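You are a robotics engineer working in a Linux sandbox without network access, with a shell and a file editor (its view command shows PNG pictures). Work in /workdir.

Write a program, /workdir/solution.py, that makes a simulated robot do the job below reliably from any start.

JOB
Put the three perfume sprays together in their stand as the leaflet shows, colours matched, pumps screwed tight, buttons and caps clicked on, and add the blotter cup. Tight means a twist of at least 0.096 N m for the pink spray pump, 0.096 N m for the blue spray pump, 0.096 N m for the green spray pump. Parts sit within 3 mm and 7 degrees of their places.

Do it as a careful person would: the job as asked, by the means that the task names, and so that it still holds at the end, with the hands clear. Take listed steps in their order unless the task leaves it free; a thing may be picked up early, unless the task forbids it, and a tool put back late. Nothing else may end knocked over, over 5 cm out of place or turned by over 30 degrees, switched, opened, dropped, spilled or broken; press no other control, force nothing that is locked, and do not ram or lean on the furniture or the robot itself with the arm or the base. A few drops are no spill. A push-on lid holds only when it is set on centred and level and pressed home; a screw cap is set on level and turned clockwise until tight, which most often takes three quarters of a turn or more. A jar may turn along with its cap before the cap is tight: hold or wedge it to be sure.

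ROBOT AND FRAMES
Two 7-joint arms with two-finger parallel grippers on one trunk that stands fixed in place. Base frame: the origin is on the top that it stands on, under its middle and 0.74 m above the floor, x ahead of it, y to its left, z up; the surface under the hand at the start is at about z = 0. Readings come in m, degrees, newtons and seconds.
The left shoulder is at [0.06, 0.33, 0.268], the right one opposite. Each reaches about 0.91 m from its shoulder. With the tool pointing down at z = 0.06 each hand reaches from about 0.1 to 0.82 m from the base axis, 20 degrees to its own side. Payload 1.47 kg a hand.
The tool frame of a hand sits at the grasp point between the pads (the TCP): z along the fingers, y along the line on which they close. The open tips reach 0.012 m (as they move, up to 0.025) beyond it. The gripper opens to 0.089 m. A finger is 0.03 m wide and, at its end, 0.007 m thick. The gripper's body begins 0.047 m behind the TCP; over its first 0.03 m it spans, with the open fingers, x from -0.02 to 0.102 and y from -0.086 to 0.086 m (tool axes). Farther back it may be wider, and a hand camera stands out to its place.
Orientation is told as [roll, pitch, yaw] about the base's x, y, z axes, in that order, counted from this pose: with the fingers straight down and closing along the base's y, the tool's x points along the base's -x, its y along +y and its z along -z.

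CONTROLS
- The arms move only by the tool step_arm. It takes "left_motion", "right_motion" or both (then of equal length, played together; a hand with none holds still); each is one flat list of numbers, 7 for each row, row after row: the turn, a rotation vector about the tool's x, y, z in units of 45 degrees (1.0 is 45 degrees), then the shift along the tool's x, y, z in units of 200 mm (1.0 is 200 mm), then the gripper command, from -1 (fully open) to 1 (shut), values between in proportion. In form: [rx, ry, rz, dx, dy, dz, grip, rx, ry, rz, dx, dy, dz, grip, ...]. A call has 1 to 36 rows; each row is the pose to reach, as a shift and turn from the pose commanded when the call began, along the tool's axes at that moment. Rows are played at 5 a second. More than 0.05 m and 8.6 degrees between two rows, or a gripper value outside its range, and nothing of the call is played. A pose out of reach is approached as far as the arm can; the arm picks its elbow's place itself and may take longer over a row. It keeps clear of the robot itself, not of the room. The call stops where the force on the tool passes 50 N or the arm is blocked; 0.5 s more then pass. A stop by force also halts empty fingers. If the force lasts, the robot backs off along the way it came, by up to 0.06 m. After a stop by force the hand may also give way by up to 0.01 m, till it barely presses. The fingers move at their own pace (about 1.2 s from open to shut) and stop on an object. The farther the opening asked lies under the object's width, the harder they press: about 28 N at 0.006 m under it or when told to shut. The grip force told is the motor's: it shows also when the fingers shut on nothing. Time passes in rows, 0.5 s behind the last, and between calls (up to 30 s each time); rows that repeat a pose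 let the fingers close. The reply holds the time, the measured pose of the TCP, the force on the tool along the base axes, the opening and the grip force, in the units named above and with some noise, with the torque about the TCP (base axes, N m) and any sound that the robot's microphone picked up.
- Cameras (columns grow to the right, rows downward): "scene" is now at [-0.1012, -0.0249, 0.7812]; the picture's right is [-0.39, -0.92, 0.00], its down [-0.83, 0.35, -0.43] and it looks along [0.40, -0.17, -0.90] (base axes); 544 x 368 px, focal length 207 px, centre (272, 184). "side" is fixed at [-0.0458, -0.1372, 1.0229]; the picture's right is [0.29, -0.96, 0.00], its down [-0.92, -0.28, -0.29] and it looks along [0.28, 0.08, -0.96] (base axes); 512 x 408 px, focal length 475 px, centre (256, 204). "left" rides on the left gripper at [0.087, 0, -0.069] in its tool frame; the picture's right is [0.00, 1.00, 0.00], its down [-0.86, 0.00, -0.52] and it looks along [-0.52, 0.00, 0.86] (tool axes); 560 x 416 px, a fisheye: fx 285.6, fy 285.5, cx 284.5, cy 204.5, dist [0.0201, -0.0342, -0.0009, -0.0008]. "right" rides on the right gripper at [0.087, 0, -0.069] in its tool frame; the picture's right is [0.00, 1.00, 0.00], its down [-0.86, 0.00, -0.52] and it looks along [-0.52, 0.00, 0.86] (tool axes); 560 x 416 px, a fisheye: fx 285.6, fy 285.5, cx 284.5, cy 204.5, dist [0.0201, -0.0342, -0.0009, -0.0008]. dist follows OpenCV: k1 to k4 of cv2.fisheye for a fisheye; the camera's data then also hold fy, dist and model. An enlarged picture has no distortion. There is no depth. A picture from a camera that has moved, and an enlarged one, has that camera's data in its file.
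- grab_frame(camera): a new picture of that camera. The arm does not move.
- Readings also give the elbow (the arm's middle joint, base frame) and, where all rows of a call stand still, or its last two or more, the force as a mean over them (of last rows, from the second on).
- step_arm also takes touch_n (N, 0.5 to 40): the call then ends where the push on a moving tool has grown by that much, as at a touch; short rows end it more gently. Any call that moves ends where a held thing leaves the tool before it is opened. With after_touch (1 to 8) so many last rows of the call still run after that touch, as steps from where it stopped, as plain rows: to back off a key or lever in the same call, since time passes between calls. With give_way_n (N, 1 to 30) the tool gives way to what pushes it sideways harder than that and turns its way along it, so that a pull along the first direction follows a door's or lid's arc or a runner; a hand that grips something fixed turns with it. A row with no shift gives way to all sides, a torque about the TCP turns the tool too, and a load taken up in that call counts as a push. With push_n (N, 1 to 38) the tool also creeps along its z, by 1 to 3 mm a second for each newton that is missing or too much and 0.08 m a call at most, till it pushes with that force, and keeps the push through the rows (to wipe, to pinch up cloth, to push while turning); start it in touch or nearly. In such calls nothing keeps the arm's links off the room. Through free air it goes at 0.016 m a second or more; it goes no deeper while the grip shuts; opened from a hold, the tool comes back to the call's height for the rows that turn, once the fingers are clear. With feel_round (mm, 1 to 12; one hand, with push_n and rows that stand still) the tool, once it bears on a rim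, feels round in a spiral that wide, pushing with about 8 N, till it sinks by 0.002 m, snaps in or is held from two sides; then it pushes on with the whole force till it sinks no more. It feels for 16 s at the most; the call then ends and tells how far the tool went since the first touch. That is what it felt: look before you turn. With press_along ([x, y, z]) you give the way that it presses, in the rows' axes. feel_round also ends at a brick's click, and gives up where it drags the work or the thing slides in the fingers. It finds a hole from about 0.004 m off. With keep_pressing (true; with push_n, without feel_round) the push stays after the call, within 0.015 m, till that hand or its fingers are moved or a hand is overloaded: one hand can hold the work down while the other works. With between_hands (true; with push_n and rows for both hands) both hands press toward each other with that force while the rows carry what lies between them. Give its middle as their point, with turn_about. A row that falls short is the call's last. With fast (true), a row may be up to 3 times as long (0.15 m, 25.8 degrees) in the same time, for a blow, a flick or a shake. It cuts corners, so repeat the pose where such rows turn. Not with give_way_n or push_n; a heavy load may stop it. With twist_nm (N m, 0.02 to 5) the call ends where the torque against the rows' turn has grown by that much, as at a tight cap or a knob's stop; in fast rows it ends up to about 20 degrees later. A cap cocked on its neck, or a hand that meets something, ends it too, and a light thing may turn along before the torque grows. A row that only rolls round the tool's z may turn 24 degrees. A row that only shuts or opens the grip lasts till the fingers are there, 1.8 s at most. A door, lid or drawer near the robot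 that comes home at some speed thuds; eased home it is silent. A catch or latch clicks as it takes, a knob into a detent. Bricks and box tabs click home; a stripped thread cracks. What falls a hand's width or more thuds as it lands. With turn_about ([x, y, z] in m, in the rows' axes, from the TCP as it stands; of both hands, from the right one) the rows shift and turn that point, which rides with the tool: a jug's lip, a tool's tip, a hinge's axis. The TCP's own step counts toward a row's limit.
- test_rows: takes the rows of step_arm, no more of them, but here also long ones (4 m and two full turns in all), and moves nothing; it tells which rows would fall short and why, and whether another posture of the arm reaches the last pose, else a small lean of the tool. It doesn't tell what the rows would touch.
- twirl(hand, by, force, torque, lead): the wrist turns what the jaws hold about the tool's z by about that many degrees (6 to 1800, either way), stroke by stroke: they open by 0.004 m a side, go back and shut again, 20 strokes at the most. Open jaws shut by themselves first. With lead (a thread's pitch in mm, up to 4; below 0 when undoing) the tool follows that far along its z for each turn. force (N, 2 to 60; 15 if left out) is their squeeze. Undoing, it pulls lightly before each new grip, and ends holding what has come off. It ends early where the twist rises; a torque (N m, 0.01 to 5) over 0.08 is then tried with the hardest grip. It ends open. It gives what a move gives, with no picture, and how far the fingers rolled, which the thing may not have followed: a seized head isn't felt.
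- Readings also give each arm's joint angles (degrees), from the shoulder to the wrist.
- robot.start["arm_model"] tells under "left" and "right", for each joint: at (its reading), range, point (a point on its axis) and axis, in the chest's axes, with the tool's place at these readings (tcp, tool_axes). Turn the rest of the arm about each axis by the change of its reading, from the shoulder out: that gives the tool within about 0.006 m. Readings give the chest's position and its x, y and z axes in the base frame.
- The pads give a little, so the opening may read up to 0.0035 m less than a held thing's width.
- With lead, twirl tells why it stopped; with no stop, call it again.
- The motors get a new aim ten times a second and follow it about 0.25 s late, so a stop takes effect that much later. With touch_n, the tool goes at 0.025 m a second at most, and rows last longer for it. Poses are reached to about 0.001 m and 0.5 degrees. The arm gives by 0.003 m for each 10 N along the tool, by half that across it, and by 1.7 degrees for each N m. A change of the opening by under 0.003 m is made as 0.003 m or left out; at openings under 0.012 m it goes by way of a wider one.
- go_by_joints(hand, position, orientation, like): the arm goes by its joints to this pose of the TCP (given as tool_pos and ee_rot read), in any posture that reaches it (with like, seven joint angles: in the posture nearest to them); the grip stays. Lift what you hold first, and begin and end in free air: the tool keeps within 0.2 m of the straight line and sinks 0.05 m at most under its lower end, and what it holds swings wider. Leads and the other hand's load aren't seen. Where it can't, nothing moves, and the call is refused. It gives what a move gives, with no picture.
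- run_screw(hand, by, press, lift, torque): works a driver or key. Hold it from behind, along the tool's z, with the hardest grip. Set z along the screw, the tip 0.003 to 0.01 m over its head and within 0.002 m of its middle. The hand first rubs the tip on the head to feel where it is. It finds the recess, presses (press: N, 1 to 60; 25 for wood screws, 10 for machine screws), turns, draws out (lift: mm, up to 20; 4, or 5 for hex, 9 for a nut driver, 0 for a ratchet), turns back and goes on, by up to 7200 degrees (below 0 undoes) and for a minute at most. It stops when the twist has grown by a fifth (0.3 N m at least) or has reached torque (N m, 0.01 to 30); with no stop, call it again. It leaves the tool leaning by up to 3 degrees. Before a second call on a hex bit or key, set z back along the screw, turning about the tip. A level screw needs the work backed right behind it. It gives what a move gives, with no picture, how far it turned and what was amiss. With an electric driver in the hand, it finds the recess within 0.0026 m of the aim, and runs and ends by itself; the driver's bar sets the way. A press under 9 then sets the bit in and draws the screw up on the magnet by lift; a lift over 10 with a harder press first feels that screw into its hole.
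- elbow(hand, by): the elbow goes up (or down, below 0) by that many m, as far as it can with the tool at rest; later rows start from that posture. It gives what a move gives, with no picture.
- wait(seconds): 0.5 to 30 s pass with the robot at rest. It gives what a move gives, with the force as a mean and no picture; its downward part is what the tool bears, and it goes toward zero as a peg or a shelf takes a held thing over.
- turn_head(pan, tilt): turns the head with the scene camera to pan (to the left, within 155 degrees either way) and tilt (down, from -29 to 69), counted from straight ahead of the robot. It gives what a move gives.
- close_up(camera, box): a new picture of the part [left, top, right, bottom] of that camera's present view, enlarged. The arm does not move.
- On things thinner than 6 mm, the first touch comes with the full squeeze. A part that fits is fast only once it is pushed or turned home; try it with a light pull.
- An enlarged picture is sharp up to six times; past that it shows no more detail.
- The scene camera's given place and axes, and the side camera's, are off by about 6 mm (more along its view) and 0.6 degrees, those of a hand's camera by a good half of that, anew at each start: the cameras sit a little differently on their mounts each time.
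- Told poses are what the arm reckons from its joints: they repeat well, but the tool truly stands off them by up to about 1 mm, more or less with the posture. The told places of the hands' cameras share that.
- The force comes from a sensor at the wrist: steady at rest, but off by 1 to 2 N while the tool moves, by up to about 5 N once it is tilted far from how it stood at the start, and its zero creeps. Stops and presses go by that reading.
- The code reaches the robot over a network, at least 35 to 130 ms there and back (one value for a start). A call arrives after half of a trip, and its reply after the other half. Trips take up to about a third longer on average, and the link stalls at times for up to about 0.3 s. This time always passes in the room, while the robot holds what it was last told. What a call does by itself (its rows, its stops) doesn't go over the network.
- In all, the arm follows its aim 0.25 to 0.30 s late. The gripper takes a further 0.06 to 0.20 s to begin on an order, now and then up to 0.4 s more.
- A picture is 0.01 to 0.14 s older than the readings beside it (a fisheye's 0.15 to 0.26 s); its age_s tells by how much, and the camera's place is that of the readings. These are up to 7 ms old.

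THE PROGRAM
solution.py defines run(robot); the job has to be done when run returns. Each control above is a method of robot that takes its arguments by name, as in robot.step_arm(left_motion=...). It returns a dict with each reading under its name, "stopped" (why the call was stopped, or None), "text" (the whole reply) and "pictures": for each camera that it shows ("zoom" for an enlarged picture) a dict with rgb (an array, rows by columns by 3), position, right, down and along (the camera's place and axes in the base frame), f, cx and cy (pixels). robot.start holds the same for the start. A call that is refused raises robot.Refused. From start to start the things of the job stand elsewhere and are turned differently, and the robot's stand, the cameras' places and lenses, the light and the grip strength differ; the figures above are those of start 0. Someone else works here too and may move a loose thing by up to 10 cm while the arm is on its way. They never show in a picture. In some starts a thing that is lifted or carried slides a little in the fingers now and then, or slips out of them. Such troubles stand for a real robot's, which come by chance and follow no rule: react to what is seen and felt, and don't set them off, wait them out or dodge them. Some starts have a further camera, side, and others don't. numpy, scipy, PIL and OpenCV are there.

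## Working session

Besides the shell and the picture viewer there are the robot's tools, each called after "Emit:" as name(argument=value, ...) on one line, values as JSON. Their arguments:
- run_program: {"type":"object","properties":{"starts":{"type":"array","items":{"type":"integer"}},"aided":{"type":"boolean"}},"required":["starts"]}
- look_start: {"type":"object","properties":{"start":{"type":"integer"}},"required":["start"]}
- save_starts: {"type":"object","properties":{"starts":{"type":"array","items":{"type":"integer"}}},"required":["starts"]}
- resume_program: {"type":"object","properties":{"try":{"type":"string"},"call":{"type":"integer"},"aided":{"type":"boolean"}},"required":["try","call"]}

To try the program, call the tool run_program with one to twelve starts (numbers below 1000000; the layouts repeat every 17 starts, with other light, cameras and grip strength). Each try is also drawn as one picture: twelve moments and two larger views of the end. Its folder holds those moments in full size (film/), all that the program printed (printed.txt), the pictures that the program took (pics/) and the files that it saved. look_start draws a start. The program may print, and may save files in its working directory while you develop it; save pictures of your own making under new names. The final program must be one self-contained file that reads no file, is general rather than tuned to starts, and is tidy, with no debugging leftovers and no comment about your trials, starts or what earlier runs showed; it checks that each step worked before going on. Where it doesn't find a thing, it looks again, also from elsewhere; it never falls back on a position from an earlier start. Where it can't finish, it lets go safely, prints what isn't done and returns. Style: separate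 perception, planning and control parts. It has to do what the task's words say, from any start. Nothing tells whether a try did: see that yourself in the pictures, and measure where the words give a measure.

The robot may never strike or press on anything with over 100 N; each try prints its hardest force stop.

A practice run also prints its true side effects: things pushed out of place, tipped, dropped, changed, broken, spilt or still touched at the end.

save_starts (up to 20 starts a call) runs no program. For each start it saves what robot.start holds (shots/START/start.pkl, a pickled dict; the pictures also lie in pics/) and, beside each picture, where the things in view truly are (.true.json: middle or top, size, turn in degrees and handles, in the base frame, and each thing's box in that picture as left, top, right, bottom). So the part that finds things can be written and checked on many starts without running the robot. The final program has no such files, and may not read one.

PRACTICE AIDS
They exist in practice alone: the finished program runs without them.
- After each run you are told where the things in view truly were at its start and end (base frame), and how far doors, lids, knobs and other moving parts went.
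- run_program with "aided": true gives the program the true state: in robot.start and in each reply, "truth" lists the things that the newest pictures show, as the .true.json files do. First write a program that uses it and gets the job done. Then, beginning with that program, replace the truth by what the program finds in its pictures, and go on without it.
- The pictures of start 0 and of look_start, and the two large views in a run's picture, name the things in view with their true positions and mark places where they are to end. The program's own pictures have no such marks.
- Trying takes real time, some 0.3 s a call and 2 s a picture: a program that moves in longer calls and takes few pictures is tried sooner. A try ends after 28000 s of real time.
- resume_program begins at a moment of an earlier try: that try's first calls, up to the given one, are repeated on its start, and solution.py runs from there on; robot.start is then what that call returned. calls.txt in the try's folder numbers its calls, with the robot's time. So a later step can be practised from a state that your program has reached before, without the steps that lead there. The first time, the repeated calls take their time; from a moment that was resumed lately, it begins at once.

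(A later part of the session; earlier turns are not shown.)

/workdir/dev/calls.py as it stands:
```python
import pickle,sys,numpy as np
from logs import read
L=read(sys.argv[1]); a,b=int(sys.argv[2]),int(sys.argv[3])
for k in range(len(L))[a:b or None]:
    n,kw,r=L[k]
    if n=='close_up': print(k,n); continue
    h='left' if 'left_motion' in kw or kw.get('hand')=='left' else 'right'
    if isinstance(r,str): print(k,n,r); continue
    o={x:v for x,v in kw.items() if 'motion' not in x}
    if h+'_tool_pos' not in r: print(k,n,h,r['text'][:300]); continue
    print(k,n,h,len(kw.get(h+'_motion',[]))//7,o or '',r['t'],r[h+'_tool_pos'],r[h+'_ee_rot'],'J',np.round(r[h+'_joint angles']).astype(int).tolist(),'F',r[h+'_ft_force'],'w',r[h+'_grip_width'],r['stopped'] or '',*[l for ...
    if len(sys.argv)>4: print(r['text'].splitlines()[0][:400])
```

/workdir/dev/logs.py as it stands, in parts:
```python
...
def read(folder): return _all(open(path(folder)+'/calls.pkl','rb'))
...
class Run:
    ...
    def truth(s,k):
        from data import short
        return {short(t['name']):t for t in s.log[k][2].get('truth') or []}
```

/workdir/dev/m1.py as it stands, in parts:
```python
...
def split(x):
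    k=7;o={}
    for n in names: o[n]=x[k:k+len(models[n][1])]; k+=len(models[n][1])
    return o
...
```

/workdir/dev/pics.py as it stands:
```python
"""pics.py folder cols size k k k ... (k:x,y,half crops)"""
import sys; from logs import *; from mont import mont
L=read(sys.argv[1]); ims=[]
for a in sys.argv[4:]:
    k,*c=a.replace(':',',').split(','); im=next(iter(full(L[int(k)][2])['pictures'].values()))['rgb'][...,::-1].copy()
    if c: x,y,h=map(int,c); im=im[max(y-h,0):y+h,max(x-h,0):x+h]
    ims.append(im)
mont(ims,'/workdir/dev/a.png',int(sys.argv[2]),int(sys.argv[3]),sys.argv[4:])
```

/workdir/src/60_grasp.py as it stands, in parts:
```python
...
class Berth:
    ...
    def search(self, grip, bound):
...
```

View /workdir/dev/a.png

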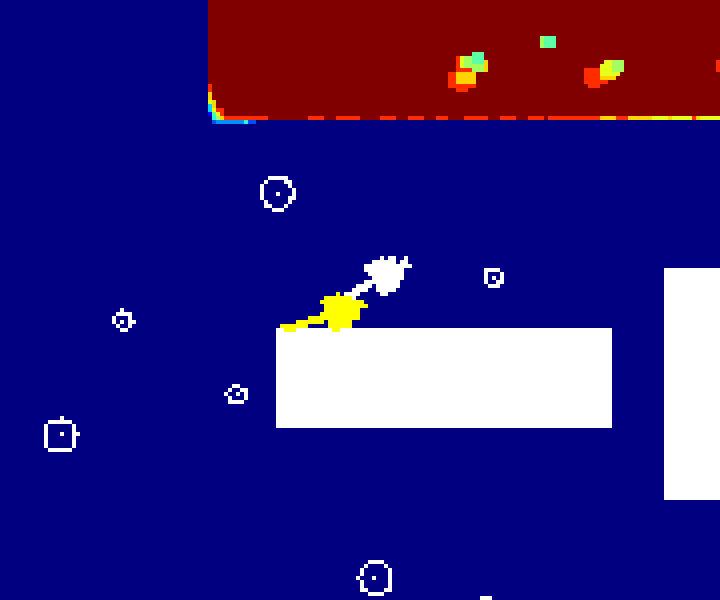

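```bash
cd /workdir && cat src/35_fit.py
```

```text
# ----------------------------------------------------------------------------
# Perception: fitting models to pictures
# ----------------------------------------------------------------------------

def hidden(view, points, thing, skip=None, paint=None, margin=0.0012):
    """Which points the thing covers in this view, or backs with the same paint."""
    eye, local = transform(inverse(thing.pose), view.eye), transform(inverse(thing.pose), points)
    lengths = np.linalg.norm(local - eye, axis=1)
    rays = (local - eye) / lengths[:, None]
    covered = np.zeros(len(points), bool)
    for solid in thing.solids:
        nearest = rays @ (solid.centre - eye)
        close = np.linalg.norm(eye + nearest[:, None] * rays - solid.centre, axis=1) < solid.radius + margin
        if solid is skip or not close.any():
            continue
        steps = nearest[close, None] + np.linspace(-1, 1, int(np.clip(solid.radius / 0.0012, 8, 48))) * solid.radius
        if paint is None or solid.paint != paint:
            steps = np.minimum(steps, lengths[close, None] - margin)
        steps = np.maximum(steps, 0.03)
        covered[close] |= solid.distance(eye + steps[..., None] * rays[close, None]).min(axis=1) < margin
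    return covered


def visible_outline(view, thing, others):
    """For each painted solid: its paint, and the outline points and normals that the view can show."""
    blockers = [other for other in others + view.blockers if other.name != thing.name]
    for solid in thing.solids:
        if solid.paint is None:
            continue
        points, normals = outline_samples(view, thing.pose, solid, 160 if solid.radius > 0.05 else 70)
        points = transform(thing.pose, points)
        margin = 0.0006 + 2 * np.linalg.norm(view.eye - thing.centre) / view.f
        keep = view.shows(points, 5) & ~hidden(view, points, thing, solid, solid.paint, margin)
        for other in blockers:
            if keep.any():
                keep[keep] = ~hidden(view, points[keep], other, None, solid.paint, margin)
        if keep.any():
            yield solid.paint, points[keep], normals[keep]


def edge_gaps(view, paint, points, normals, reach):
    """How far (m) the seen edge lies outside each point, how clear it is, and the way that it is measured."""
    depth = view.depth(points)
    scale = depth / view.f
    pixels = view.project(points)
    offsets, clarity = view.find_edges(pixels, normals, paint, np.clip(reach / np.median(scale), 2.5, 70))
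    across = np.column_stack([normals, -((pixels - view.middle) * normals).sum(axis=1) / view.f])
    return offsets * scale, clarity, across @ view.camera[:3, :3].T, scale


def contrast(view, paint, points, normals, shifts, width):
    """For each shift of an outline: how much more of the paint lies inside it than outside, summed."""
    pixels = view.project(points + shifts[:, None])
    across = normals * max(width * view.f / np.median(view.depth(points)), 1.5)
    return (view.sample(view.score(paint), pixels - across) - view.sample(view.score(paint), pixels + across)).sum(axis=1)


def slide_to_outline(thing, views, others, reach):
    """The thing shifted over the table, in coarse steps, to where its outline suits the views best."""
    shifts = lattice(reach, 0.003)
    merits = sum(contrast(view, paint, points, normals, shifts, 0.003)
                 for view in views for paint, points, normals in visible_outline(view, thing, others))
    return thing.at(shifted(thing.pose, shifts[np.argmax(merits - np.linalg.norm(shifts, axis=1))]))


def robust_step(slopes, gaps, weights, spreads, leeway, moved=0):
    """The change that best closes the gaps. Gaps far beyond their spreads count for little."""
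    step = np.zeros(len(leeway))
    for _ in range(5):
        weighted = slopes.T * weights / (1 + ((gaps - slopes @ step) / spreads) ** 2)
        step = np.linalg.solve(weighted @ slopes + np.diag(leeway ** -2), weighted @ gaps - moved / leeway ** 2)
    return step


def nudged(pose, step, pivot):
    """The pose turned by step[3:] about the pivot and shifted by step[:3]."""
    return frame(Rotation.from_rotvec(step[3:]).as_matrix(), pivot + step[:3]) @ shifted(pose, -pivot)


class Fit(collections.namedtuple("Fit", "pose agreement samples misfit")):
    def support(self):
        """The agreement, marked down where little of the outline is in view."""
        return self.agreement * ramp(self.samples, 0, 20)


def fit_thing(thing, views, others, shift, spin, reach, axes=np.eye(3)):
    """Move the model till its outline lies on the pictures' edges.

    shift (m) and spin (degrees) tell how far its place may be off, along and about the
    axes. The agreement is the share of the visible outline that has an edge close by;
    the misfit is the outline's mean distance from the edges, counted up to a millimetre.
    """
    leeway = np.concatenate([np.broadcast_to(shift, 3), np.radians(np.broadcast_to(spin, 3))]) + 1e-7
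    pose, moved, agreeing = thing.pose, np.zeros(6), []
    for search in [max(reach * 0.55 ** k, 0.0015) for k in range(int(np.log(reach / 0.001) / 0.6) + 3)]:
        pivot = transform(pose, thing.solids[0].centre)
        slopes, gaps, weights, spreads, agreeing = [], [], [], [], []
        for view in views:
            for paint, points, normals in visible_outline(view, thing.at(pose), others):
                gap, clarity, across, scale = edge_gaps(view, paint, points, normals, search)
                slopes.append(np.hstack([across @ axes, np.cross(points - pivot, across) @ axes]))
                gaps.append(gap)
                weights.append(ramp(clarity, 0.15, 0.5) / (0.0002 + 0.7 * scale) ** 2)
                spreads.append(np.maximum(0.35 * search, 0.7 * scale))
                agreeing.append((clarity > 0.2) * ramp(np.abs(gap) / (0.0003 + (0.8 + 0.002 * view.f) * scale), 1.6, 0.4))
        if not gaps:
            return Fit(pose, 0.0, 0, 0.001)
        step = robust_step(*map(np.concatenate, (slopes, gaps, weights, spreads)), leeway, moved)
        moved += step
        pose = nudged(pose, (step.reshape(2, 3) @ axes.T).ravel(), pivot)
    agreeing = np.concatenate(agreeing)
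    return Fit(pose, agreeing.mean(), len(agreeing), np.minimum(np.abs(np.concatenate(gaps)), 0.001).mean())


def fit_slab(slab, views, others, shift):
    return fit_thing(slab, views, others, (shift, shift, 0), (0, 0, np.degrees(shift / 0.1)), 1.2 * shift)


def fit_part(part, views, others, shift, spin):
    """Fit a part that rests on something level: it may have slid and, unless it is round from above, turned."""
    turnable = part.kind == "bottle" or abs(part.axis[2]) < 0.9
    return fit_thing(part, views, others, (shift, shift, 0), (0, 0, spin * turnable), 1.2 * shift)


def fit_across(part, view, others, shift):
    """Fit a part to one view by shifting it across the line of sight alone."""
    return fit_thing(part, [view], others, (shift, shift, 0), 0, 1.2 * shift, axes_along(part.centre - view.eye))


def fit_in_hand(part, view, others, way, knocked):
    """The held part's pose: as it was or, if the view shows it plainly, slid along the way. A knock may also have turned it."""
    def slide(pose, direction, reach):
        return fit_thing(part.at(pose), [view], others, (0, 0, reach), 0, reach, axes_along(direction))

    pads, pivot = view.tool[:3, :3], transform(part.pose, part.solids[0].centre)
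    still = slide(part.pose, np.cross(pads[:, 1], pivot - view.eye), 0.002)
    if gap_between(still.pose, part.pose)[0] > 0.0009:
        still = fit_thing(part, [view], others, 0, 0, 0.001)
    if still.agreement > 0.85:
        return part.pose
    way = unit(way - pads[:, 1] * (way @ pads[:, 1]))
    slid = max((slide(shifted(part.pose, far * way), way, 0.003) for far in (0, 0.005, -0.005, 0.01)), key=Fit.support)
    options = [(still.support() + 0.15, part.pose), (slid.support(), slid.pose)]
    for angle in (0, 15, -15) if knocked else ():
        guess = part.at(nudged(slid.pose, np.append(np.zeros(3), np.radians(angle) * pads[:, 1]), pivot))
        turned = fit_thing(guess, [view], others, (0.003, 0, 0.003), (0, 8, 0), 0.005, pads)
        options.append((turned.support() - 0.25, turned.pose))
    return max(options, key=lambda option: option[0])[1]


# Straight pieces of a finger's outline: two ends and the outward side, as (x, out from the pad, z from the tip).
FINGER_EDGES = np.array([
    [(0.016, 0.003, -0.00252), (0.016, 0.006, -0.00252), (0, 0, 1)],
    [(0.016, 0.00689, -0.005), (0.016, 0.00689, -0.015), (0, 1, 0)],
    [(0.00787, 0.0139, -0.016), (0.00787, 0.0139, -0.029), (0, 1, 0)],
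    [(0.011, -0.0002, -0.00169), (-0.011, -0.0002, -0.00169), (0, -1, 0)],
    [(-0.01405, -0.0002, -0.005), (-0.01405, -0.0002, -0.033), (0, -1, 0)],
])


def finger_outline(view):
    """Points on both fingers' outlines, with their normals in the picture."""
    share = np.linspace(0, 1, 8)[:, None, None]
    start, end, outward = FINGER_EDGES.transpose(1, 0, 2)
    line = start + share * (end - start) + (0, view.opening / 2, fingertip(view.opening))
    points, ahead, beside = (transform(view.tool, np.vstack([p.reshape(-1, 3), p.reshape(-1, 3) * (1, -1, 1)]))
                             for p in (line, line + 0.1 * (end - start), line + 0.001 * outward))
    pixels = view.project(points)
    normals = unit((view.project(ahead) - pixels) @ [[0, -1], [1, 0]])
    return points, normals * np.sign(((view.project(beside) - pixels) * normals).sum(axis=1))[:, None]


def fit_mount(views, mount):
    """The camera's true place on the gripper, from pictures of its own fingers, and how well they agree."""
    leeway = np.array([0.005] * 3 + [np.radians(0.4)] * 3)
    shifts, merits = lattice(0.015, 0.0015, 3), 0
    for view in views:
        view.set_mount(mount)
        merits = merits + contrast(view, "black", *finger_outline(view), -shifts @ view.tool[:3, :3].T, 0.0012)
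    moved = np.append(shifts[np.argmax(merits)], np.zeros(3))
    mount = shifted(mount, moved[:3])
    for search in (0.002, 0.002, 0.001, 0.0007, 0.0005):
        slopes, gaps, clear = [], [], []
        for view in views:
            view.set_mount(mount)
            points, normals = finger_outline(view)
            gap, clarity, across, _ = edge_gaps(view, "black", points, normals, search)
            slopes.append(-np.hstack([across @ view.tool[:3, :3], np.cross(points - view.eye, across) @ view.tool[:3, :3]]))
            gaps.append(gap)
            clear.append((clarity > 0.3) & view.shows(points, 5))
        slopes, gaps, clear = map(np.concatenate, (slopes, gaps, clear))
        step = robust_step(slopes, gaps, clear / 0.0001 ** 2, 0.25 * search, leeway, moved)
        moved += step
        mount = nudged(mount, step, mount[:3, 3])
    return mount, np.mean(clear & (np.abs(gaps) < 0.00015))


def refine_mount(views, mount, things, others):
    """The mount, turned about the fingertips so that one hand's views of the things agree best."""
    pivot = 0.012 * Z
    slopes, gaps, weights = [], [], []
    for view, (k, thing) in itertools.product(views, enumerate(things)):
        for paint, points, normals in visible_outline(view, thing, others) if view.shows(thing.centre) else []:
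            gap, clarity, across, scale = edge_gaps(view, paint, points, normals, 0.003)
            slope = np.zeros((len(points), len(things) + 1, 3))
            slope[:, k] = across
            slope[:, -1] = -np.cross(points - transform(view.tool, pivot), across) @ view.tool[:3, :3]
            slopes.append(slope.reshape(len(points), -1))
            gaps.append(gap)
            weights.append(ramp(clarity, 0.15, 0.5) / (0.002 + 2 * scale) ** 2)
    if not gaps:
        return mount
    leeway = np.array([0.003, 0.003, 0.0005] * len(things) + [np.radians(0.4)] * 3)
    step = robust_step(*map(np.concatenate, (slopes, gaps, weights)), 0.001, leeway)
    return nudged(mount, np.append(np.zeros(3), step[-3:]), pivot)
```

```bash
cd /workdir && export PYTHONPATH=dev:$PYTHONPATH OMP_NUM_THREADS=1 && python3 dev/calls.py runs/049_start33 444 474 | cut -c1-200; python3 dev/pics.py runs/049_start33 4 400 352 415 449 450 460 464 468 473; cat dev/logs.py; cat dev/spy.py
```

```text
444 test_rows right every row is in reach
445 step_arm right 20  536.8 [0.3471, 0.0952, 0.239] [13.6, -20.3, -158.2] J [14, 58, 82, 68, -46, 117, 61] F [0.4, 0.0, -0.8] w 0.0237 
446 step_arm right 9  539.2 [0.3276, 0.1039, 0.1777] [-0.2, -30.1, -147.8] J [10, 67, 84, 74, -42, 109, 55] F [0.1, 0.1, -0.9] w 0.0237 
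447 close_up
448 step_arm right 4  540.8 [0.3282, 0.1037, 0.138] [-0.1, -30.1, -147.8] J [8, 71, 83, 78, -45, 106, 55] F [0.2, -0.2, -0.9] w 0.0237 
449 close_up
450 close_up
451 step_arm right 3  542.9 [0.3265, 0.1035, 0.1328] [0.1, -29.6, -147.9] J [8, 71, 83, 79, -46, 105, 56] F [0.5, -0.1, -0.9] w 0.0237 
452 step_arm right 16 {'touch_n': 3.0} 546.4 [0.3266, 0.1036, 0.0962] [0.1, -29.6, -147.9] J [8, 72, 80, 81, -47, 101, 55] F [0.2, -0.3, 0.2] w 0.0237 stopped in row 15 (right hand): the force on the 
453 step_arm right 2  547.4 [0.3265, 0.1037, 0.0962] [0.1, -29.6, -147.9] J [8, 72, 80, 81, -47, 101, 55] F [0.3, -0.1, -0.3] w 0.0237 
454 step_arm right 3  548.6 [0.3266, 0.104, 0.0961] [0.0, -29.6, -147.8] J [8, 72, 80, 81, -47, 101, 55] F [0.2, -0.6, 3.2] w 0.0237 
455 step_arm right 3  549.8 [0.3263, 0.1037, 0.0961] [-0.3, -29.5, -147.8] J [7, 72, 80, 81, -47, 101, 55] F [1.0, 0.7, 8.0] w 0.0237 
456 step_arm right 3  551.0 [0.3262, 0.104, 0.096] [-0.2, -29.6, -147.8] J [8, 72, 80, 81, -47, 101, 55] F [1.0, -0.9, 10.3] w 0.0237 
457 step_arm right 5  552.6 [0.3262, 0.104, 0.0962] [-0.1, -29.6, -147.8] J [8, 72, 80, 81, -47, 101, 54] F [0.3, -0.1, -0.3] w 0.0237 
458 step_arm right 2  554.1 [0.3262, 0.104, 0.0961] [-0.1, -29.6, -147.8] J [8, 72, 80, 81, -47, 101, 54] F [0.3, 0.1, -0.9] w 0.0375 
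459 step_arm right 7  556.1 [0.3513, 0.1191, 0.1479] [-0.1, -29.6, -147.8] J [14, 70, 80, 67, -45, 109, 51] F [0.5, -0.1, -0.8] w 0.0375 
460 close_up
461 test_rows right every row is in reach
462 test_rows right every row is in reach
463 step_arm right 15  560.5 [0.314, 0.0954, 0.1577] [0.1, -0.1, -118.1] J [-11, 64, 95, 112, -64, 85, 39] F [0.3, 0.3, -0.3] w 0.0375 
464 close_up
465 step_arm right 7  562.8 [0.314, 0.0953, 0.1979] [0.1, -0.1, -118.1] J [-11, 62, 99, 109, -61, 89, 38] F [0.2, 0.3, -0.5] w 0.0375 
466 test_rows right every row is in reach
467 test_rows right every row is in reach
468 step_arm right 8  565.9 [0.3141, 0.0948, 0.1572] [-0.2, 0.2, -117.7] J [-12, 65, 96, 113, -64, 85, 39] F [0.2, 0.3, -0.6] w 0.0375 
469 close_up
470 test_rows right every row is in reach
471 test_rows right every row is in reach
472 step_arm right 14  570.4 [0.3143, 0.0953, 0.157] [0.0, 0.0, -162.9] J [-12, 58, 92, 113, -60, 80, 82] F [0.2, 0.3, -0.4] w 0.0375 
473 close_up
"""read(folder) -> list of (name, kw, reply) ; states(folder) -> {call: state} ; Run(folder).view(k), .world(k), .truth(k)"""
import pickle,gzip,cv2,numpy as np,sys,glob
sys.path.insert(0,'/workdir/dev')
def _all(f):
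    out=[]
    try:
        while True: out.append(pickle.load(f))
    except EOFError: return out
def path(folder): return folder if '/' in folder else glob.glob('/workdir/runs/'+folder+'*')[0]
def read(folder): return _all(open(path(folder)+'/calls.pkl','rb'))
def states(folder): return dict(_all(gzip.open(path(folder)+'/states.pkl.gz','rb')))
def full(r):
    if not isinstance(r,dict) or not r.get('pictures'): return r
    return {**r,'pictures':{k:{**p,'rgb':cv2.imdecode(np.frombuffer(p['rgb'],np.uint8),1)[...,::-1].copy()} for k,p in r['pictures'].items()}}
class Run:
    def __init__(s,folder,first=None):
        from replay import load
        s.m=load(); s.log=read(folder); s.states=states(folder); s.start=full((read(first) if first else s.log)[0][2])
        s.chains={k:s.m.Chain(s.start,k) for k in s.m.HANDS}
    def state(s,k): return s.states[max([j for j in s.states if j<=k] or [min(s.states)])]
    def world(s,k):
        m,t=s.m,s.state(k); w=m.World([c.shoulder for c in s.chains.values()])
        w.things={n:m.Thing(*v) for n,v in t['things'].items()}; w.last_seen={n:m.Thing(*v) for n,v in t['last'].items()}
        w.pockets,w.back,w.clutter=t['pockets'],t['back'],m.Clutter(t['heights'].astype(float)); return w
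    def readings(s,k): return next(x[2] for x in s.log[k::-1] if isinstance(x[2],dict) and 'left_grip_width' in x[2])
    def view(s,k):
        m=s.m; n,kw,rep=s.log[k]; hand=kw['camera']; pic=full(rep)['pictures']['zoom']; mount,told,tone=s.state(k)['arms'][hand][:3]
        return m.View(pic,hand,m.camera_pose(pic)@m.inverse(m.frame(m.nearest_axes(told[:3,:3]),told[:3,3])),mount,s.readings(k)[hand+'_grip_width'],tone)
    def looks(s,a,b): return [k for k in range(a,min(b,len(s.log))) if s.log[k][0]=='close_up']
    def truth(s,k):
        from data import short
        return {short(t['name']):t for t in s.log[k][2].get('truth') or []}


# ---- dev spying (truth comparisons in aided runs) ----
_Arm_feel,_Arm_push=Arm.feel,Arm.push
_N={'marble perfume stand':'stand','pump holder':'holder','blotter cup':'cup'}
def _truth():
    for n,k,r in _L.log[::-1][:3]:
        if isinstance(r,dict) and r.get('truth'): return {_N.get(t['name'],t['name'].replace(' spray','').replace(' perfume','')):t for t in r['truth']}
    return {}
def _mm(v): return str((np.asarray(v)*1000).round(1).tolist()).replace(' ','')
def _lev(arm):
    y=unit(arm.pose[:3,1]*(1,1,0)); return np.column_stack([np.cross(y,-Z),y,Z])
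def _wrap(cls,name,after=None,before=None):
    f=getattr(cls,name)
    def g(s,*a,**k):
        if before: before(s,*a,**k)
        r=f(s,*a,**k)
        if after: after(r,s,*a,**k)
        return r
    setattr(cls,name,g)
def _desc(h): return f"c{h.cost:.1f} tilt{angle_between(h.tool[:3,2],-Z):.0f} cam{heading(h.tool[:3,0]):.0f} o{h.opening*1000:.0f} e{len(h.empty)} l{len(h.loaded)}"
def _tr(r,s,p):
    if not r: return
    g=r.grip; c=transform(inverse(g.pose),p.solids[0].centre)
    print('PLAN',p.name,r.hand,f"{r.cost:.1f} fam{g.family[0]}/{g.family[1]*15-165} w{g.width*1000:.0f} u{c[0]*1000:.0f} v{(fingertip(g.width)-c[2])*1000:.0f} to{r.goal.pose[:3,3].round(3)} |",_desc(r.pick),'|',_desc(r.place),'t',_L.log[-1][2].get('t'))
_wrap(Planner,'transfer',_tr)
_ft=fit_thing
def fit_thing(*a,**k):
    global _F
    r=_ft(*a,**k); _F=(globals().get('_F',[])+[r])[-3:]; return r
def _me(r,s,arm,thing,views):
    t=_truth().get(thing.name)
    print('  meas',thing.name,f'a{_F[-2].agreement:.2f}/{_F[-2].samples}',t and _mm((r.centre-t['centre'])@_lev(arm)))
_wrap(Handler,'measure',_me)
def _ch0(s,arm,*a,**k):
    global _B0
    _B0=s.crew.held[arm.hand]
def _ch(r,s,arm,*a,**k):
    h=s.crew.held[arm.hand]; t=_truth().get(h.name); L=_lev(arm); b=h.at(arm.pose@h.pose); o=h.at(arm.pose@_B0.pose)
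    ch=gap_between(b.pose,o.pose)
    print('  hold',f'w{arm.opening*1000:.1f}',f'CHANGED {_mm((b.centre-o.centre)@L)} {ch[1]:.1f}' if ch[0]>1e-5 else '',t and f"truth-belief {_mm((t['centre']-b.centre)@L)} tilt {t.get('tilt',0)} vs {angle_between(b.axis,Z):.0f}")
_wrap(Handler,'check_hold',_ch,_ch0)
def _st(r,arm,tool):
    job=_J[0]; T=_truth(); h=job.crew.held.get(arm.hand)
    if not h: return
    t=T.get(h.name); sup=T.get(support_of(h))
    if t and sup and h.at(tool@h.pose).axis[2]>.9 and job.world['stand'].distance(tool[:3,3]*(1,1,0))<.01:
        c=np.array(sup['centre'])
        if sup is T.get('stand'):
            x=turn(Z,sup['yaw'])[:,0]; c=c+x*np.sign(x@job.world['stand'].pose[:3,0])*job.world.pockets.get(h.colour,CUP_POCKET)
        print('  AIM error',_mm(((t['centre']+tool[:3,3]-arm.pose[:3,3]-c)@_lev(arm))[:2]))
_wrap(Arm,'settle',None,lambda arm,tool:_st(None,arm,tool))
_J=[]
_wrap(Job,'__init__',lambda r,s,robot:_J.insert(0,s))
def _fe(r,s,pose,n,stride=None):
    if r or stride: print('  feel',r,'short by',_mm((s.pose[:3,3]-pose[:3,3])@_lev(s)),'F',(s.force@_lev(s)).round(1))
_wrap(Arm,'feel',_fe)
_wrap(Arm,'push',lambda r,s,n,fl,*a: print('  push',n,round(r,1),'over floor',_mm(s.pose[2,3]-fl),*[x[7:] for x in s.link.sounds]))
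_wrap(Arm,'twirl',lambda r,s,*a: print('  twirl',r,_L.log[-1][2]['text'].splitlines()[0][:150]))
def _in(r,s,arm,p):
    t=_truth().get(p.name); print('  insp',p.name,' '.join(f'{f.agreement:.2f}' for f in _F),_mm(seat_offset(s.world,r)-Z*SEATS[p.kind].home),t and f"err {_mm(r.centre-t['centre'])}")
_wrap(Handler,'inspect',_in)
_wrap(Crew,"first_out_of_reach",lambda r,s,arm,h: r and print("  VETO",[x is r for x in h],_L.log[-1][2]["text"].split("(")[-1][:70]))
_wrap(Planner,'visit',lambda r,s,p: r and print('VISIT',p.name,r.hand,_desc(r.hold)))
_wrap(Crew,'unwind',None,lambda s,arm: print('  UNWIND',arm.hand,_L.log[-1][2]['text'].splitlines()[0][:120]))
def _fa(r,s,m):
    t=[t for n,k,x in _L.log[-60:] if isinstance(x,dict) for t in x.get('truth') or [] if t['name'].replace(' spray','').replace(' perfume','').replace('blotter ','')==m.name]
    print('REFOUND',m.name,r.centre.round(3),r.axis.round(2),t and (t[-1]['centre'],t[-1].get('tilt')))
_wrap(Job,'find_again',_fa)Traceback (most recent call last):
  File "/workdir/dev/pics.py", line 5, in <module>
    k,*c=a.replace(':',',').split(','); im=next(iter(full(L[int(k)][2])['pictures'].values()))['rgb'][...,::-1].copy()
                                           ~~~~^^^^^^^^^^^^^^^^^^^^^^^^^^^^^^^^^^^^^^^^^^^^^^^
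StopIteration
```

```bash
cd /workdir && export PYTHONPATH=dev:$PYTHONPATH OMP_NUM_THREADS=1 && cat dev/hook.py dev/pics.py; ls runs/049_start33 runs/049_start33/pics | head -20; ls -la runs/049_start33/*.pkl*; python3 - <<'E'
from logs import *
L=read('049_start33')
print([k for k,x in enumerate(L) if x[0]=='close_up' and x[2]['pictures']])
R=Run('049_start33')
for k in (450,460,464,469,473): print(k,R.truth(k).get('pink pump'),R.truth(k).get('pink bottle'))
E
```

```text
# ---- dev logging ----
import pickle as _pk, time as _tm, traceback as _tb
def _light(r):
    if not isinstance(r, dict) or not r.get("pictures"): return r
    enc = lambda rgb: cv2.imencode(".jpg", np.asarray(rgb)[..., ::-1], [cv2.IMWRITE_JPEG_QUALITY, 93, cv2.IMWRITE_JPEG_SAMPLING_FACTOR, cv2.IMWRITE_JPEG_SAMPLING_FACTOR_444])[1].tobytes()
    return {**r, "pictures": {k: {**p, "rgb": enc(p["rgb"])} for k, p in r["pictures"].items()}}
class _Logged:
    def __init__(s, robot):
        s._r = robot; s.start = robot.start; s.Refused = robot.Refused; s.log = []; s.spent = {}; s.f = open("calls.pkl", "wb")
        s.add("start", {}, robot.start)
    def add(s, name, kw, r):
        _pk.dump((name, kw, _light(r)), s.f); s.f.flush()
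        s.log.append((name, kw, {k: v for k, v in r.items() if k != "pictures"} if isinstance(r, dict) else r))
    def __getattr__(s, name):
        f = getattr(s._r, name)
        def call(**kw):
            t = _tm.time()
            try: r = f(**kw)
            except s.Refused as e:
                s.add(name, kw, str(e)); raise
            finally: s.spent[name] = s.spent.get(name, 0) + _tm.time() - t
            s.add(name, kw, r); return r
        return call
def _state(job):
    w = job.world; pack = lambda d: {k: (p.kind, p.colour, p.pose) for k, p in d.items()}
    return dict(things=pack(w.things), last=pack(w.last_seen), held=pack(job.crew.held), pockets=w.pockets, back=w.back, heights=w.clutter.heights.astype(np.float16),
                arms={h: (a.mount, np.median(a.told_mounts, axis=0), a.table_tone, a.aim, a.asked_opening) for h, a in job.crew.arms.items()},
                done=set(job.done), busy=job.planner.busy_hand, set_downs=dict(job.planner.set_downs))
def _restore(job, s):
    w = job.world; unpack = lambda d: {k: Thing(*v) for k, v in d.items()}
    w.things, w.last_seen, w.pockets, w.back, w.clutter = unpack(s["things"]), unpack(s["last"]), s["pockets"], s["back"], Clutter(s["heights"].astype(float))
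    job.crew.held.update(unpack(s["held"])); job.done = set(s["done"]); job.planner.busy_hand = s["busy"]; job.planner.set_downs.update(s["set_downs"])
    for h, a in job.crew.arms.items():
        a.mount, told, a.table_tone, a.aim, a.asked_opening = s["arms"][h]; a.told_mounts = [told] * 9
_advance = Job.advance
def _ckpt(job):
    import gzip
    with gzip.open("states.pkl.gz", "ab") as f: _pk.dump((len(_L.log) - 1, _state(job)), f)
def _adv(job, model):
    _ckpt(job); return _advance(job, model)
Job.advance = _adv
_run = run
def run(robot):
    global _L, print
    _L = _Logged(robot); t = _tm.time()
    import builtins, resource
    print = lambda *a: builtins.print(f"[{len(_L.log)-1}]", *a, file=_out, flush=True)
    _out = open("dev.txt", "w")
    try:
        if "_RESUME" in globals():
            start, state = _RESUME; now = _L.start; _L.start = start
            job = Job(_L); job.crew.link.readings = now if "left_tool_pos" in now else _L.wait(seconds=0.5); _restore(job, state); job.take_stock = lambda: None
            globals().get("experiment", Job.do)(job)
        else: _run(_L)
    except Exception: print("CRASH", *_tb.format_exc().splitlines()[-7:])
    finally:
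        print("real s", round(_tm.time() - t), "cpu", round(_tm.process_time()), "MB", resource.getrusage(0).ru_maxrss // 1000, {k: round(v) for k, v in _L.spent.items()}); _out.close()
"""pics.py folder cols size k k k ... (k:x,y,half crops)"""
import sys; from logs import *; from mont import mont
L=read(sys.argv[1]); ims=[]
for a in sys.argv[4:]:
    k,*c=a.replace(':',',').split(','); im=next(iter(full(L[int(k)][2])['pictures'].values()))['rgb'][...,::-1].copy()
    if c: x,y,h=map(int,c); im=im[max(y-h,0):y+h,max(x-h,0):x+h]
    ims.append(im)
mont(ims,'/workdir/dev/a.png',int(sys.argv[2]),int(sys.argv[3]),sys.argv[4:])
runs/049_start33:
calls.pkl
calls.txt
dev.txt
film
film.png
pics
printed.txt
solution.py
states.pkl.gz

runs/049_start33/pics:
000_left.json
000_left.png
000_right.json
000_right.png
000_scene.json
000_scene.png
000_side.json
000_side.png
-rw-r--r-- 1 agent agent 27725957 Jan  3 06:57 runs/049_start33/calls.pkl
-rw-r--r-- 1 agent agent   132274 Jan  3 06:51 runs/049_start33/states.pkl.gz
[9, 11, 13, 15, 25, 27, 29, 31, 35, 38, 41, 44, 47, 50, 53, 61, 64, 67, 70, 73, 76, 79, 82, 85, 86, 89, 90, 91, 92, 93, 94, 95, 96, 97, 100, 101, 102, 103, 104, 105, 106, 109, 110, 111, 112, 113, 114, 115, 116, 117, 118, 119, 127, 128, 129, 130, 131, 132, 133, 134, 135, 136, 137, 138, 139, 140, 143, 144, 145, 146, 147, 148, 149, 150, 151, 152, 153, 154, 155, 156, 157, 158, 159, 160, 161, 162, 163, 166, 167, 168, 169, 170, 171, 172, 175, 176, 177, 178, 179, 180, 181, 182, 183, 184, 185, 186, 189, 190, 191, 192, 193, 194, 195, 196, 197, 198, 199, 200, 201, 202, 203, 204, 205, 206, 207, 208, 209, 210, 211, 212, 215, 216, 217, 218, 219, 220, 221, 222, 223, 224, 225, 226, 227, 228, 229, 230, 231, 234, 235, 236, 237, 238, 239, 240, 241, 242, 243, 244, 245, 246, 247, 248, 249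, 255, 257, 259, 261, 263, 267, 269, 270, 275, 281, 283, 285, 287, 289, 293, 295, 296, 310, 315, 317, 319, 321, 323, 326, 328, 329, 343, 348, 350, 352, 358, 361, 366, 369, 372, 375, 378, 379, 380, 381, 384, 385, 386, 387, 390, 393, 394, 395, 398, 399, 400, 405, 411, 413, 415, 417, 419, 423, 435, 437, 439, 441, 443, 447, 449, 450, 460, 464, 469, 473, 477, 480, 489, 492, 495, 498, 507, 510, 513, 516, 519, 522, 525, 533, 536, 539, 542, 545, 548, 551, 558, 559, 560, 561, 562, 565, 566, 567, 568, 569, 570, 573, 574, 575, 578, 579, 580, 581, 582, 585, 586, 587, 588, 591, 594, 597, 600, 603, 606, 609, 612, 620, 623, 626, 629, 632, 635, 638, 642, 650, 651, 652, 653, 656, 657, 658, 659, 662, 663, 664, 667, 668, 671, 672]
450 {'name': 'pink spray pump', 'centre': [0.313, 0.094, 0.113], 'size': [0.024, 0.024, 0.063], 'yaw': 41.0, 'tilt': 0, 'foot_top_z': [0.081, 0.144]} {'name': 'pink perfume bottle', 'centre': [0.315, 0.095, 0.043], 'size': [0.036, 0.024, 0.061], 'yaw': 92.0, 'tilt': 0, 'foot_top_z': [0.012, 0.073]}
460 {'name': 'pink spray pump', 'centre': [0.313, 0.094, 0.07], 'size': [0.024, 0.024, 0.063], 'yaw': 41.0, 'tilt': 11, 'foot_top_z': [0.036, 0.103]} {'name': 'pink perfume bottle', 'centre': [0.315, 0.095, 0.043], 'size': [0.036, 0.024, 0.061], 'yaw': 92.0, 'tilt': 0, 'foot_top_z': [0.012, 0.073]}
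464 {'name': 'pink spray pump', 'centre': [0.313, 0.094, 0.07], 'size': [0.024, 0.024, 0.063], 'yaw': 41.0, 'tilt': 11, 'foot_top_z': [0.036, 0.103]} {'name': 'pink perfume bottle', 'centre': [0.315, 0.095, 0.043], 'size': [0.036, 0.024, 0.061], 'yaw': 92.0, 'tilt': 0, 'foot_top_z': [0.012, 0.073]}
469 {'name': 'pink spray pump', 'centre': [0.313, 0.094, 0.07], 'size': [0.024, 0.024, 0.063], 'yaw': 41.0, 'tilt': 11, 'foot_top_z': [0.036, 0.103]} {'name': 'pink perfume bottle', 'centre': [0.315, 0.095, 0.043], 'size': [0.036, 0.024, 0.061], 'yaw': 92.0, 'tilt': 0, 'foot_top_z': [0.012, 0.073]}
473 {'name': 'pink spray pump', 'centre': [0.313, 0.094, 0.07], 'size': [0.024, 0.024, 0.063], 'yaw': 41.0, 'tilt': 11, 'foot_top_z': [0.036, 0.103]} {'name': 'pink perfume bottle', 'centre': [0.315, 0.095, 0.043], 'size': [0.036, 0.024, 0.061], 'yaw': 92.0, 'tilt': 0, 'foot_top_z': [0.012, 0.073]}
```

```bash
cd /workdir && export PYTHONPATH=dev:$PYTHONPATH OMP_NUM_THREADS=1 && python3 dev/pics.py runs/049_start33 4 400 352 415 449 450 460 464 469 473
```

```text
(no output)
```

View /workdir/dev/a.png

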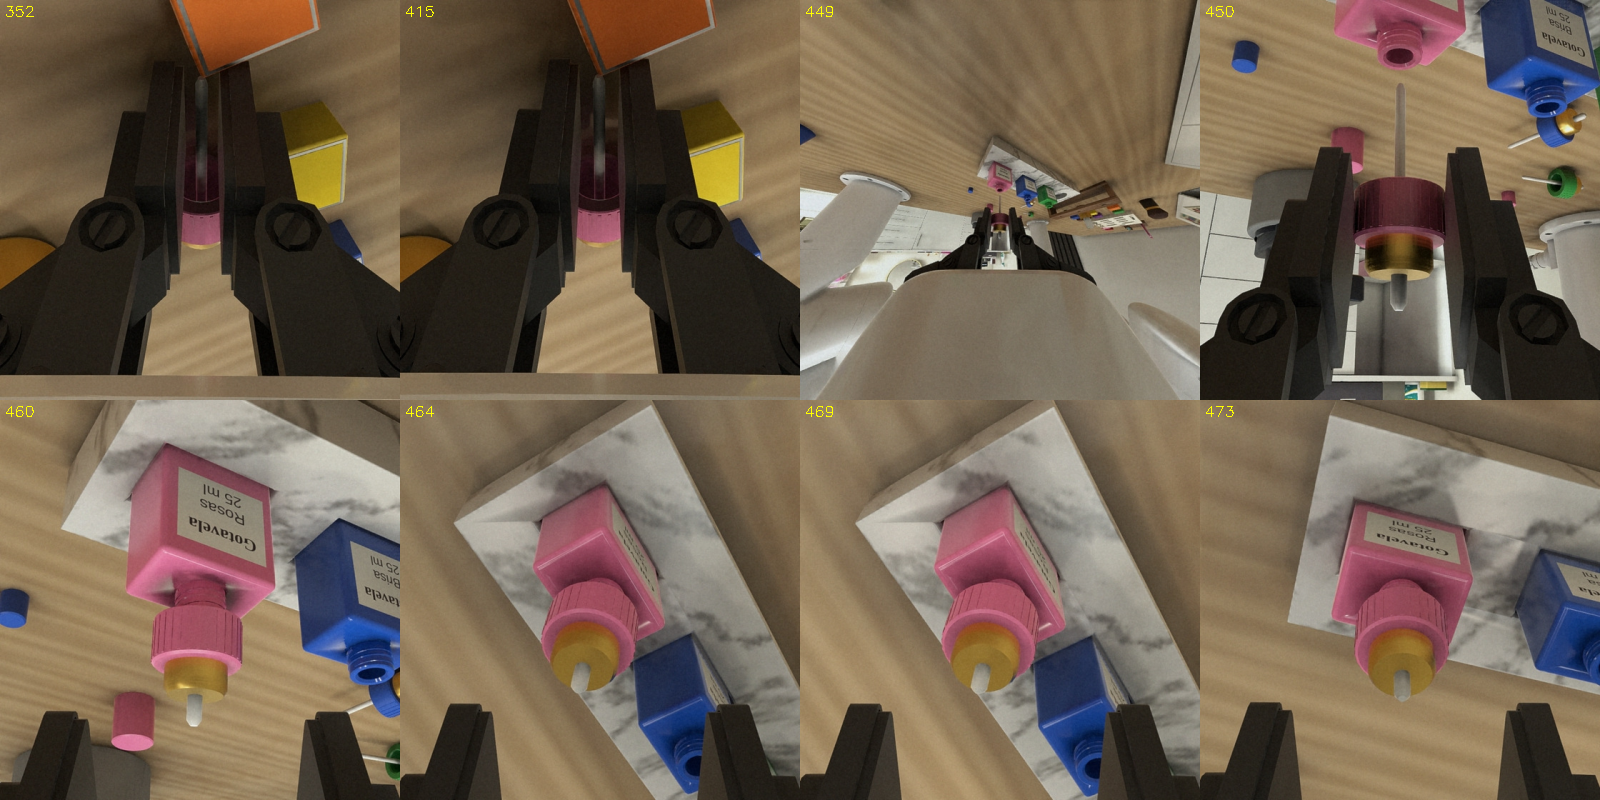

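```bash
cd /workdir && export PYTHONPATH=dev:$PYTHONPATH OMP_NUM_THREADS=1 && cat > dev/aims.py <<'E'
import re,glob,sys,numpy as np
for d in sorted(sum([glob.glob(f'runs/{a}_start*') for a in sys.argv[1:]],[])):
    out=[];name=None;big=0
    for l in open(d+'/dev.txt'):
        m=re.search(r'PLAN (\w+ ?\w*) (left|right) .*\| c\S+ tilt(\d+)',l)
        if m: name=m[1].split()[-1][:2]+m[2][0].upper()+(m[3] if m[3]!='0' else ''); first=True
        m=re.search(r'meas (?!stand).* a(\S+)/\d+ (\[.*\])',l)
        if m and float(m[1])>.7: big=max(big,np.hypot(*eval(m[2])[:2]))
        m=re.search(r'AIM error (\[.*\])',l)
        if m:
            if first: out.append([name,eval(m[1]),0]); first=False
            else: out[-1][2]+=1
    print(d[5:],f'max meas {big:.1f}',' '.join(f"{n}{e}".replace(' ','')+(f'+{k}' if k else '') for n,e,k in out if np.hypot(*e)>1.0 or k))
E
python3 dev/aims.py 038 042 047 048 049; python3 - <<'E'
from logs import *
import glob
for d in sorted(glob.glob('runs/04[789]_*')):
    L=read(d); J=np.array([[r['left_joint angles'][2],r['right_joint angles'][2],r['left_elbow'][2],r['right_elbow'][2]] for n,k,r in L[200:] if n=='step_arm' and isinstance(r,dict)])
    act=np.array([['left_motion' in k,'right_motion' in k] for n,k,r in L[200:] if n=='step_arm' and isinstance(r,dict)])
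    print(d,np.percentile(np.abs(J[:,:2])[act],[50,90,100]).round(),J[:,2:][act].min())
E
```

```text
038_start21 max meas 1.1 boR[1.1,0.2] puR30[0.2,1.0] caR15[-1.3,0.2] caR[-1.0,-0.6] cuR15[1.5,-0.8]
038_start22 max meas 1.9 puR75[-0.6,-1.2] puR30[-1.7,0.2] buL15[0.1,1.1] buL15[-1.0,0.5] caL[1.1,0.5] cuL[1.0,-0.3]
038_start24 max meas 0.8 
038_start25 max meas 2.2 puL30[-1.0,0.3] caL[-1.2,0.6] caL15[-2.1,0.6]
042_start24 max meas 1.4 
042_start28 max meas 1.9 boL[1.5,-0.4] puR30[0.8,1.2] caR[-1.1,0.4] cuL[2.0,-1.4]
042_start29 max meas 2.0 boR[2.2,-0.1] buL[-1.1,-0.5]+1 buL[-0.2,0.6]+1 caR[-1.0,-0.3] caR[-2.0,-0.6] cuR15[-0.7,0.0]+3
042_start34 max meas 2.2 boR[-0.8,-1.3] puR30[-1.4,0.2] puR30[-1.5,0.2] puL45[-1.2,0.8] buL15[0.9,0.6] caR15[-3.4,0.2]
047_start19 max meas 2.4 puR60[1.2,0.5] buR[-2.2,0.0] caL15[-0.3,1.0] caL[-1.1,0.3]
047_start20 max meas 2.4 puR30[0.7,-1.0] buR[0.2,-0.4]+3 buL[-1.9,-0.1] caL[-2.9,-0.3]
047_start23 max meas 1.8 boL15[1.1,-0.6] puR30[1.0,-0.7] buR[-2.2,0.9]
047_start35 max meas 1.4 puR60[-1.1,-0.2] caR[-1.3,-0.8]
048_start26 max meas 1.5 boL[-1.1,0.0] puL60[0.8,0.9] caR[-1.8,-0.1]
048_start27 max meas 1.5 boR[1.1,-0.3] puL30[-1.0,-0.1] caL[-1.1,-0.7] caL[-1.3,-0.3]
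048_start30 max meas 1.7 boL15[-1.1,-0.2] boL[-0.9,0.6] puR30[-0.8,1.0] buR15[-0.3,0.6]+1 caR[-1.1,0.2] caR[-0.8,0.8]
048_start31 max meas 1.5 puR30[-1.7,0.2] caR[-1.1,0.2] cuR[1.3,-0.7]
049_start24 max meas 1.5 puR30[-1.5,-0.1] puR30[-1.8,0.2] buL[-0.6,0.2]+1 buL[-1.7,-0.0] buL[-1.3,0.2] caR[-0.8,-0.8]
049_start32 max meas 1.9 boR[-1.0,-0.6] puL60[-1.3,0.5] caR[-1.3,-0.5] caR[-1.1,0.5]
049_start33 max meas 3.0 boR[1.2,-0.1] boR[1.0,0.4] puR30[-3.4,-0.5]
049_start41 max meas 2.0 boL[-1.1,-0.0] puR30[1.6,0.2] puR30[-1.7,1.2] buL[-1.9,-0.5]+1 caR[-1.4,0.3]
runs/047_start19 [ 38.  92. 137.] 0.3089
runs/047_start20 [ 49.  72. 135.] 0.3058
runs/047_start23 [ 49.  91. 132.] 0.375
runs/047_start35 [ 50. 125. 163.] 0.3699
runs/048_start26 [ 44.  58. 121.] 0.3719
runs/048_start27 [ 47.  72. 127.] 0.2762
runs/048_start30 [ 44.  62. 148.] 0.2301
runs/048_start31 [ 29.  51. 119.] 0.2532
runs/049_start24 [ 48.  64. 120.] 0.3371
runs/049_start32 [ 37.  46. 119.] 0.3438
runs/049_start33 [ 95. 145. 162.] 0.276
runs/049_start41 [ 55.  80. 119.] 0.3301
```

```bash
cd /workdir && grep -n "def clamped" -A14 src/60_grasp.py; grep -n "def working_grip" -A12 src/60_grasp.py; sed -n 1,75p src/25_models.py
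```

```text
65:def clamped(part, tool, meant):
66-    """The part in the tool's frame, once the pads have centred and squared it to the pose that was meant."""
67-    seen = inverse(tool) @ part.pose
68-    pivot, middle = (transform(pose, part.solids[0].centre) for pose in (meant, seen))
69-    pitch = Rotation.from_matrix(seen[:3, :3] @ meant[:3, :3].T).as_rotvec() * Y
70-    return part.at(nudged(meant, np.append((middle - pivot) * (1, 0, 1), pitch), pivot))
71-
72-
73-def crowding(room):
74-    return 2.5 * ramp(room, 0.007, 0.0012) ** 2 if room > 0.0012 else np.inf
75-
76-
77-class Berth:
78-    """The ways in which one arm can hold a part at one pose.
79-
59:def working_grip(part):
60-    """From straight above: round a pump's collar to screw it, else with shut fingertips on the top to press it."""
61-    height, width = (0.002, 0.0242) if part.kind == "pump" else (part.vertices[:, 2].max(), 0.0)
62-    return Grip(0, None, grip_pose(FINGERS_DOWN, height, width, 0, 0), width, SPINS)
63-
64-
65-def clamped(part, tool, meant):
66-    """The part in the tool's frame, once the pads have centred and squared it to the pose that was meant."""
67-    seen = inverse(tool) @ part.pose
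68-    pivot, middle = (transform(pose, part.solids[0].centre) for pose in (meant, seen))
69-    pitch = Rotation.from_matrix(seen[:3, :3] @ meant[:3, :3].T).as_rotvec() * Y
70-    return part.at(nudged(meant, np.append((middle - pivot) * (1, 0, 1), pitch), pivot))
71-


# ----------------------------------------------------------------------------
# Models of the kit and of the robot (metres)
# ----------------------------------------------------------------------------

COLOURS = ("pink", "blue", "green")
HANDS = ("left", "right")

WORK_AREA = ((-0.08, -0.75), (0.72, 0.85))
TALLEST = 0.29

STAND_TOP = 0.028
POCKET_FLOOR = 0.012
POCKETS = (-0.093, -0.031, 0.031)
CUP_POCKET = 0.093
BOTTLE_SHOULDER, BOTTLE_TOP = 0.052, 0.061
COLLAR_TOP, CROWN_TOP, STEM_TOP, TUBE_END = 0.0124, 0.0206, 0.0286, -0.0343
COLLAR_HOME = 0.0523
THREAD_PITCH = 0.002
BORES = {"button": 0.0021, "cap": 0.009}
FULL_OPENING = 0.089


def both_ways(half):
    return -half, half


def solids_of(kind, colour=None, sunk=0.0):
    """A thing's solids, its main one first, less what is sunk in a pocket. Its z runs up as it is assembled."""
    if kind == "bottle":
        return [Box(both_ways(0.0179), both_ways(0.0119), (sunk, BOTTLE_SHOULDER), colour, 0.0015),
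                Cylinder(0.0069, (BOTTLE_SHOULDER, BOTTLE_TOP), colour, 0.0005)]
    if kind == "pump":
        return [Cylinder(0.0121, (0, COLLAR_TOP), colour, 0.0006),
                Cylinder(0.0084, (COLLAR_TOP, CROWN_TOP), "gold", 0.0012),
                Cylinder(0.0019, (CROWN_TOP, STEM_TOP), "white", 0.0008),
                Cylinder(0.0015, (TUBE_END, 0.002), "white", 0.0007)]
    if kind == "button":
        return [Cylinder(0.0065, (0, 0.013), colour, 0.0007)]
    if kind == "cap":
        return [Cylinder(0.012, (0, 0.027), colour, 0.0007)]
    if kind == "cup":
        return [Cylinder(0.0168, (sunk, 0.052), "gold", 0.0005), Cylinder(0.0135, (0.052, 0.083))]
    if kind == "stand":
        x, y = both_ways(0.125), both_ways(0.036)
        return [Box(x, y, (STAND_TOP - 1e-5, STAND_TOP), "white"), Box(x, y, (0, STAND_TOP - 0.002))]
    x, top = both_ways(0.085), both_ways(0.022)
    return [Box(x, top, (0.042, 0.05), "walnut"), Box(x, both_ways(0.03), (0, 0.008), "walnut"),
            Box((0.075, 0.085), top, (0.008, 0.042), "walnut"),
            Box((-0.085, -0.075), top, (0.008, 0.042), "walnut")]


class Thing:
    def __init__(self, kind, colour=None, pose=None, solids=None):
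        self.kind, self.colour = kind, colour
        self.name = f"{colour} {kind}" if colour else kind
        self.solids = solids or solids_of(kind, colour)
        self.pose = pose
        self.vertices = np.vstack([solid.vertices for solid in self.solids])
        self.middle = (self.vertices.min(axis=0) + self.vertices.max(axis=0)) / 2
        self.radius = np.linalg.norm(self.vertices - self.middle, axis=1).max()

    def at(self, pose):
        twin = copy.copy(self)
        twin.pose = pose
        return twin

    @property
    def centre(self):
        return transform(self.pose, self.middle)

    @property
    def axis(self):
        return self.pose[:3, 2]
```

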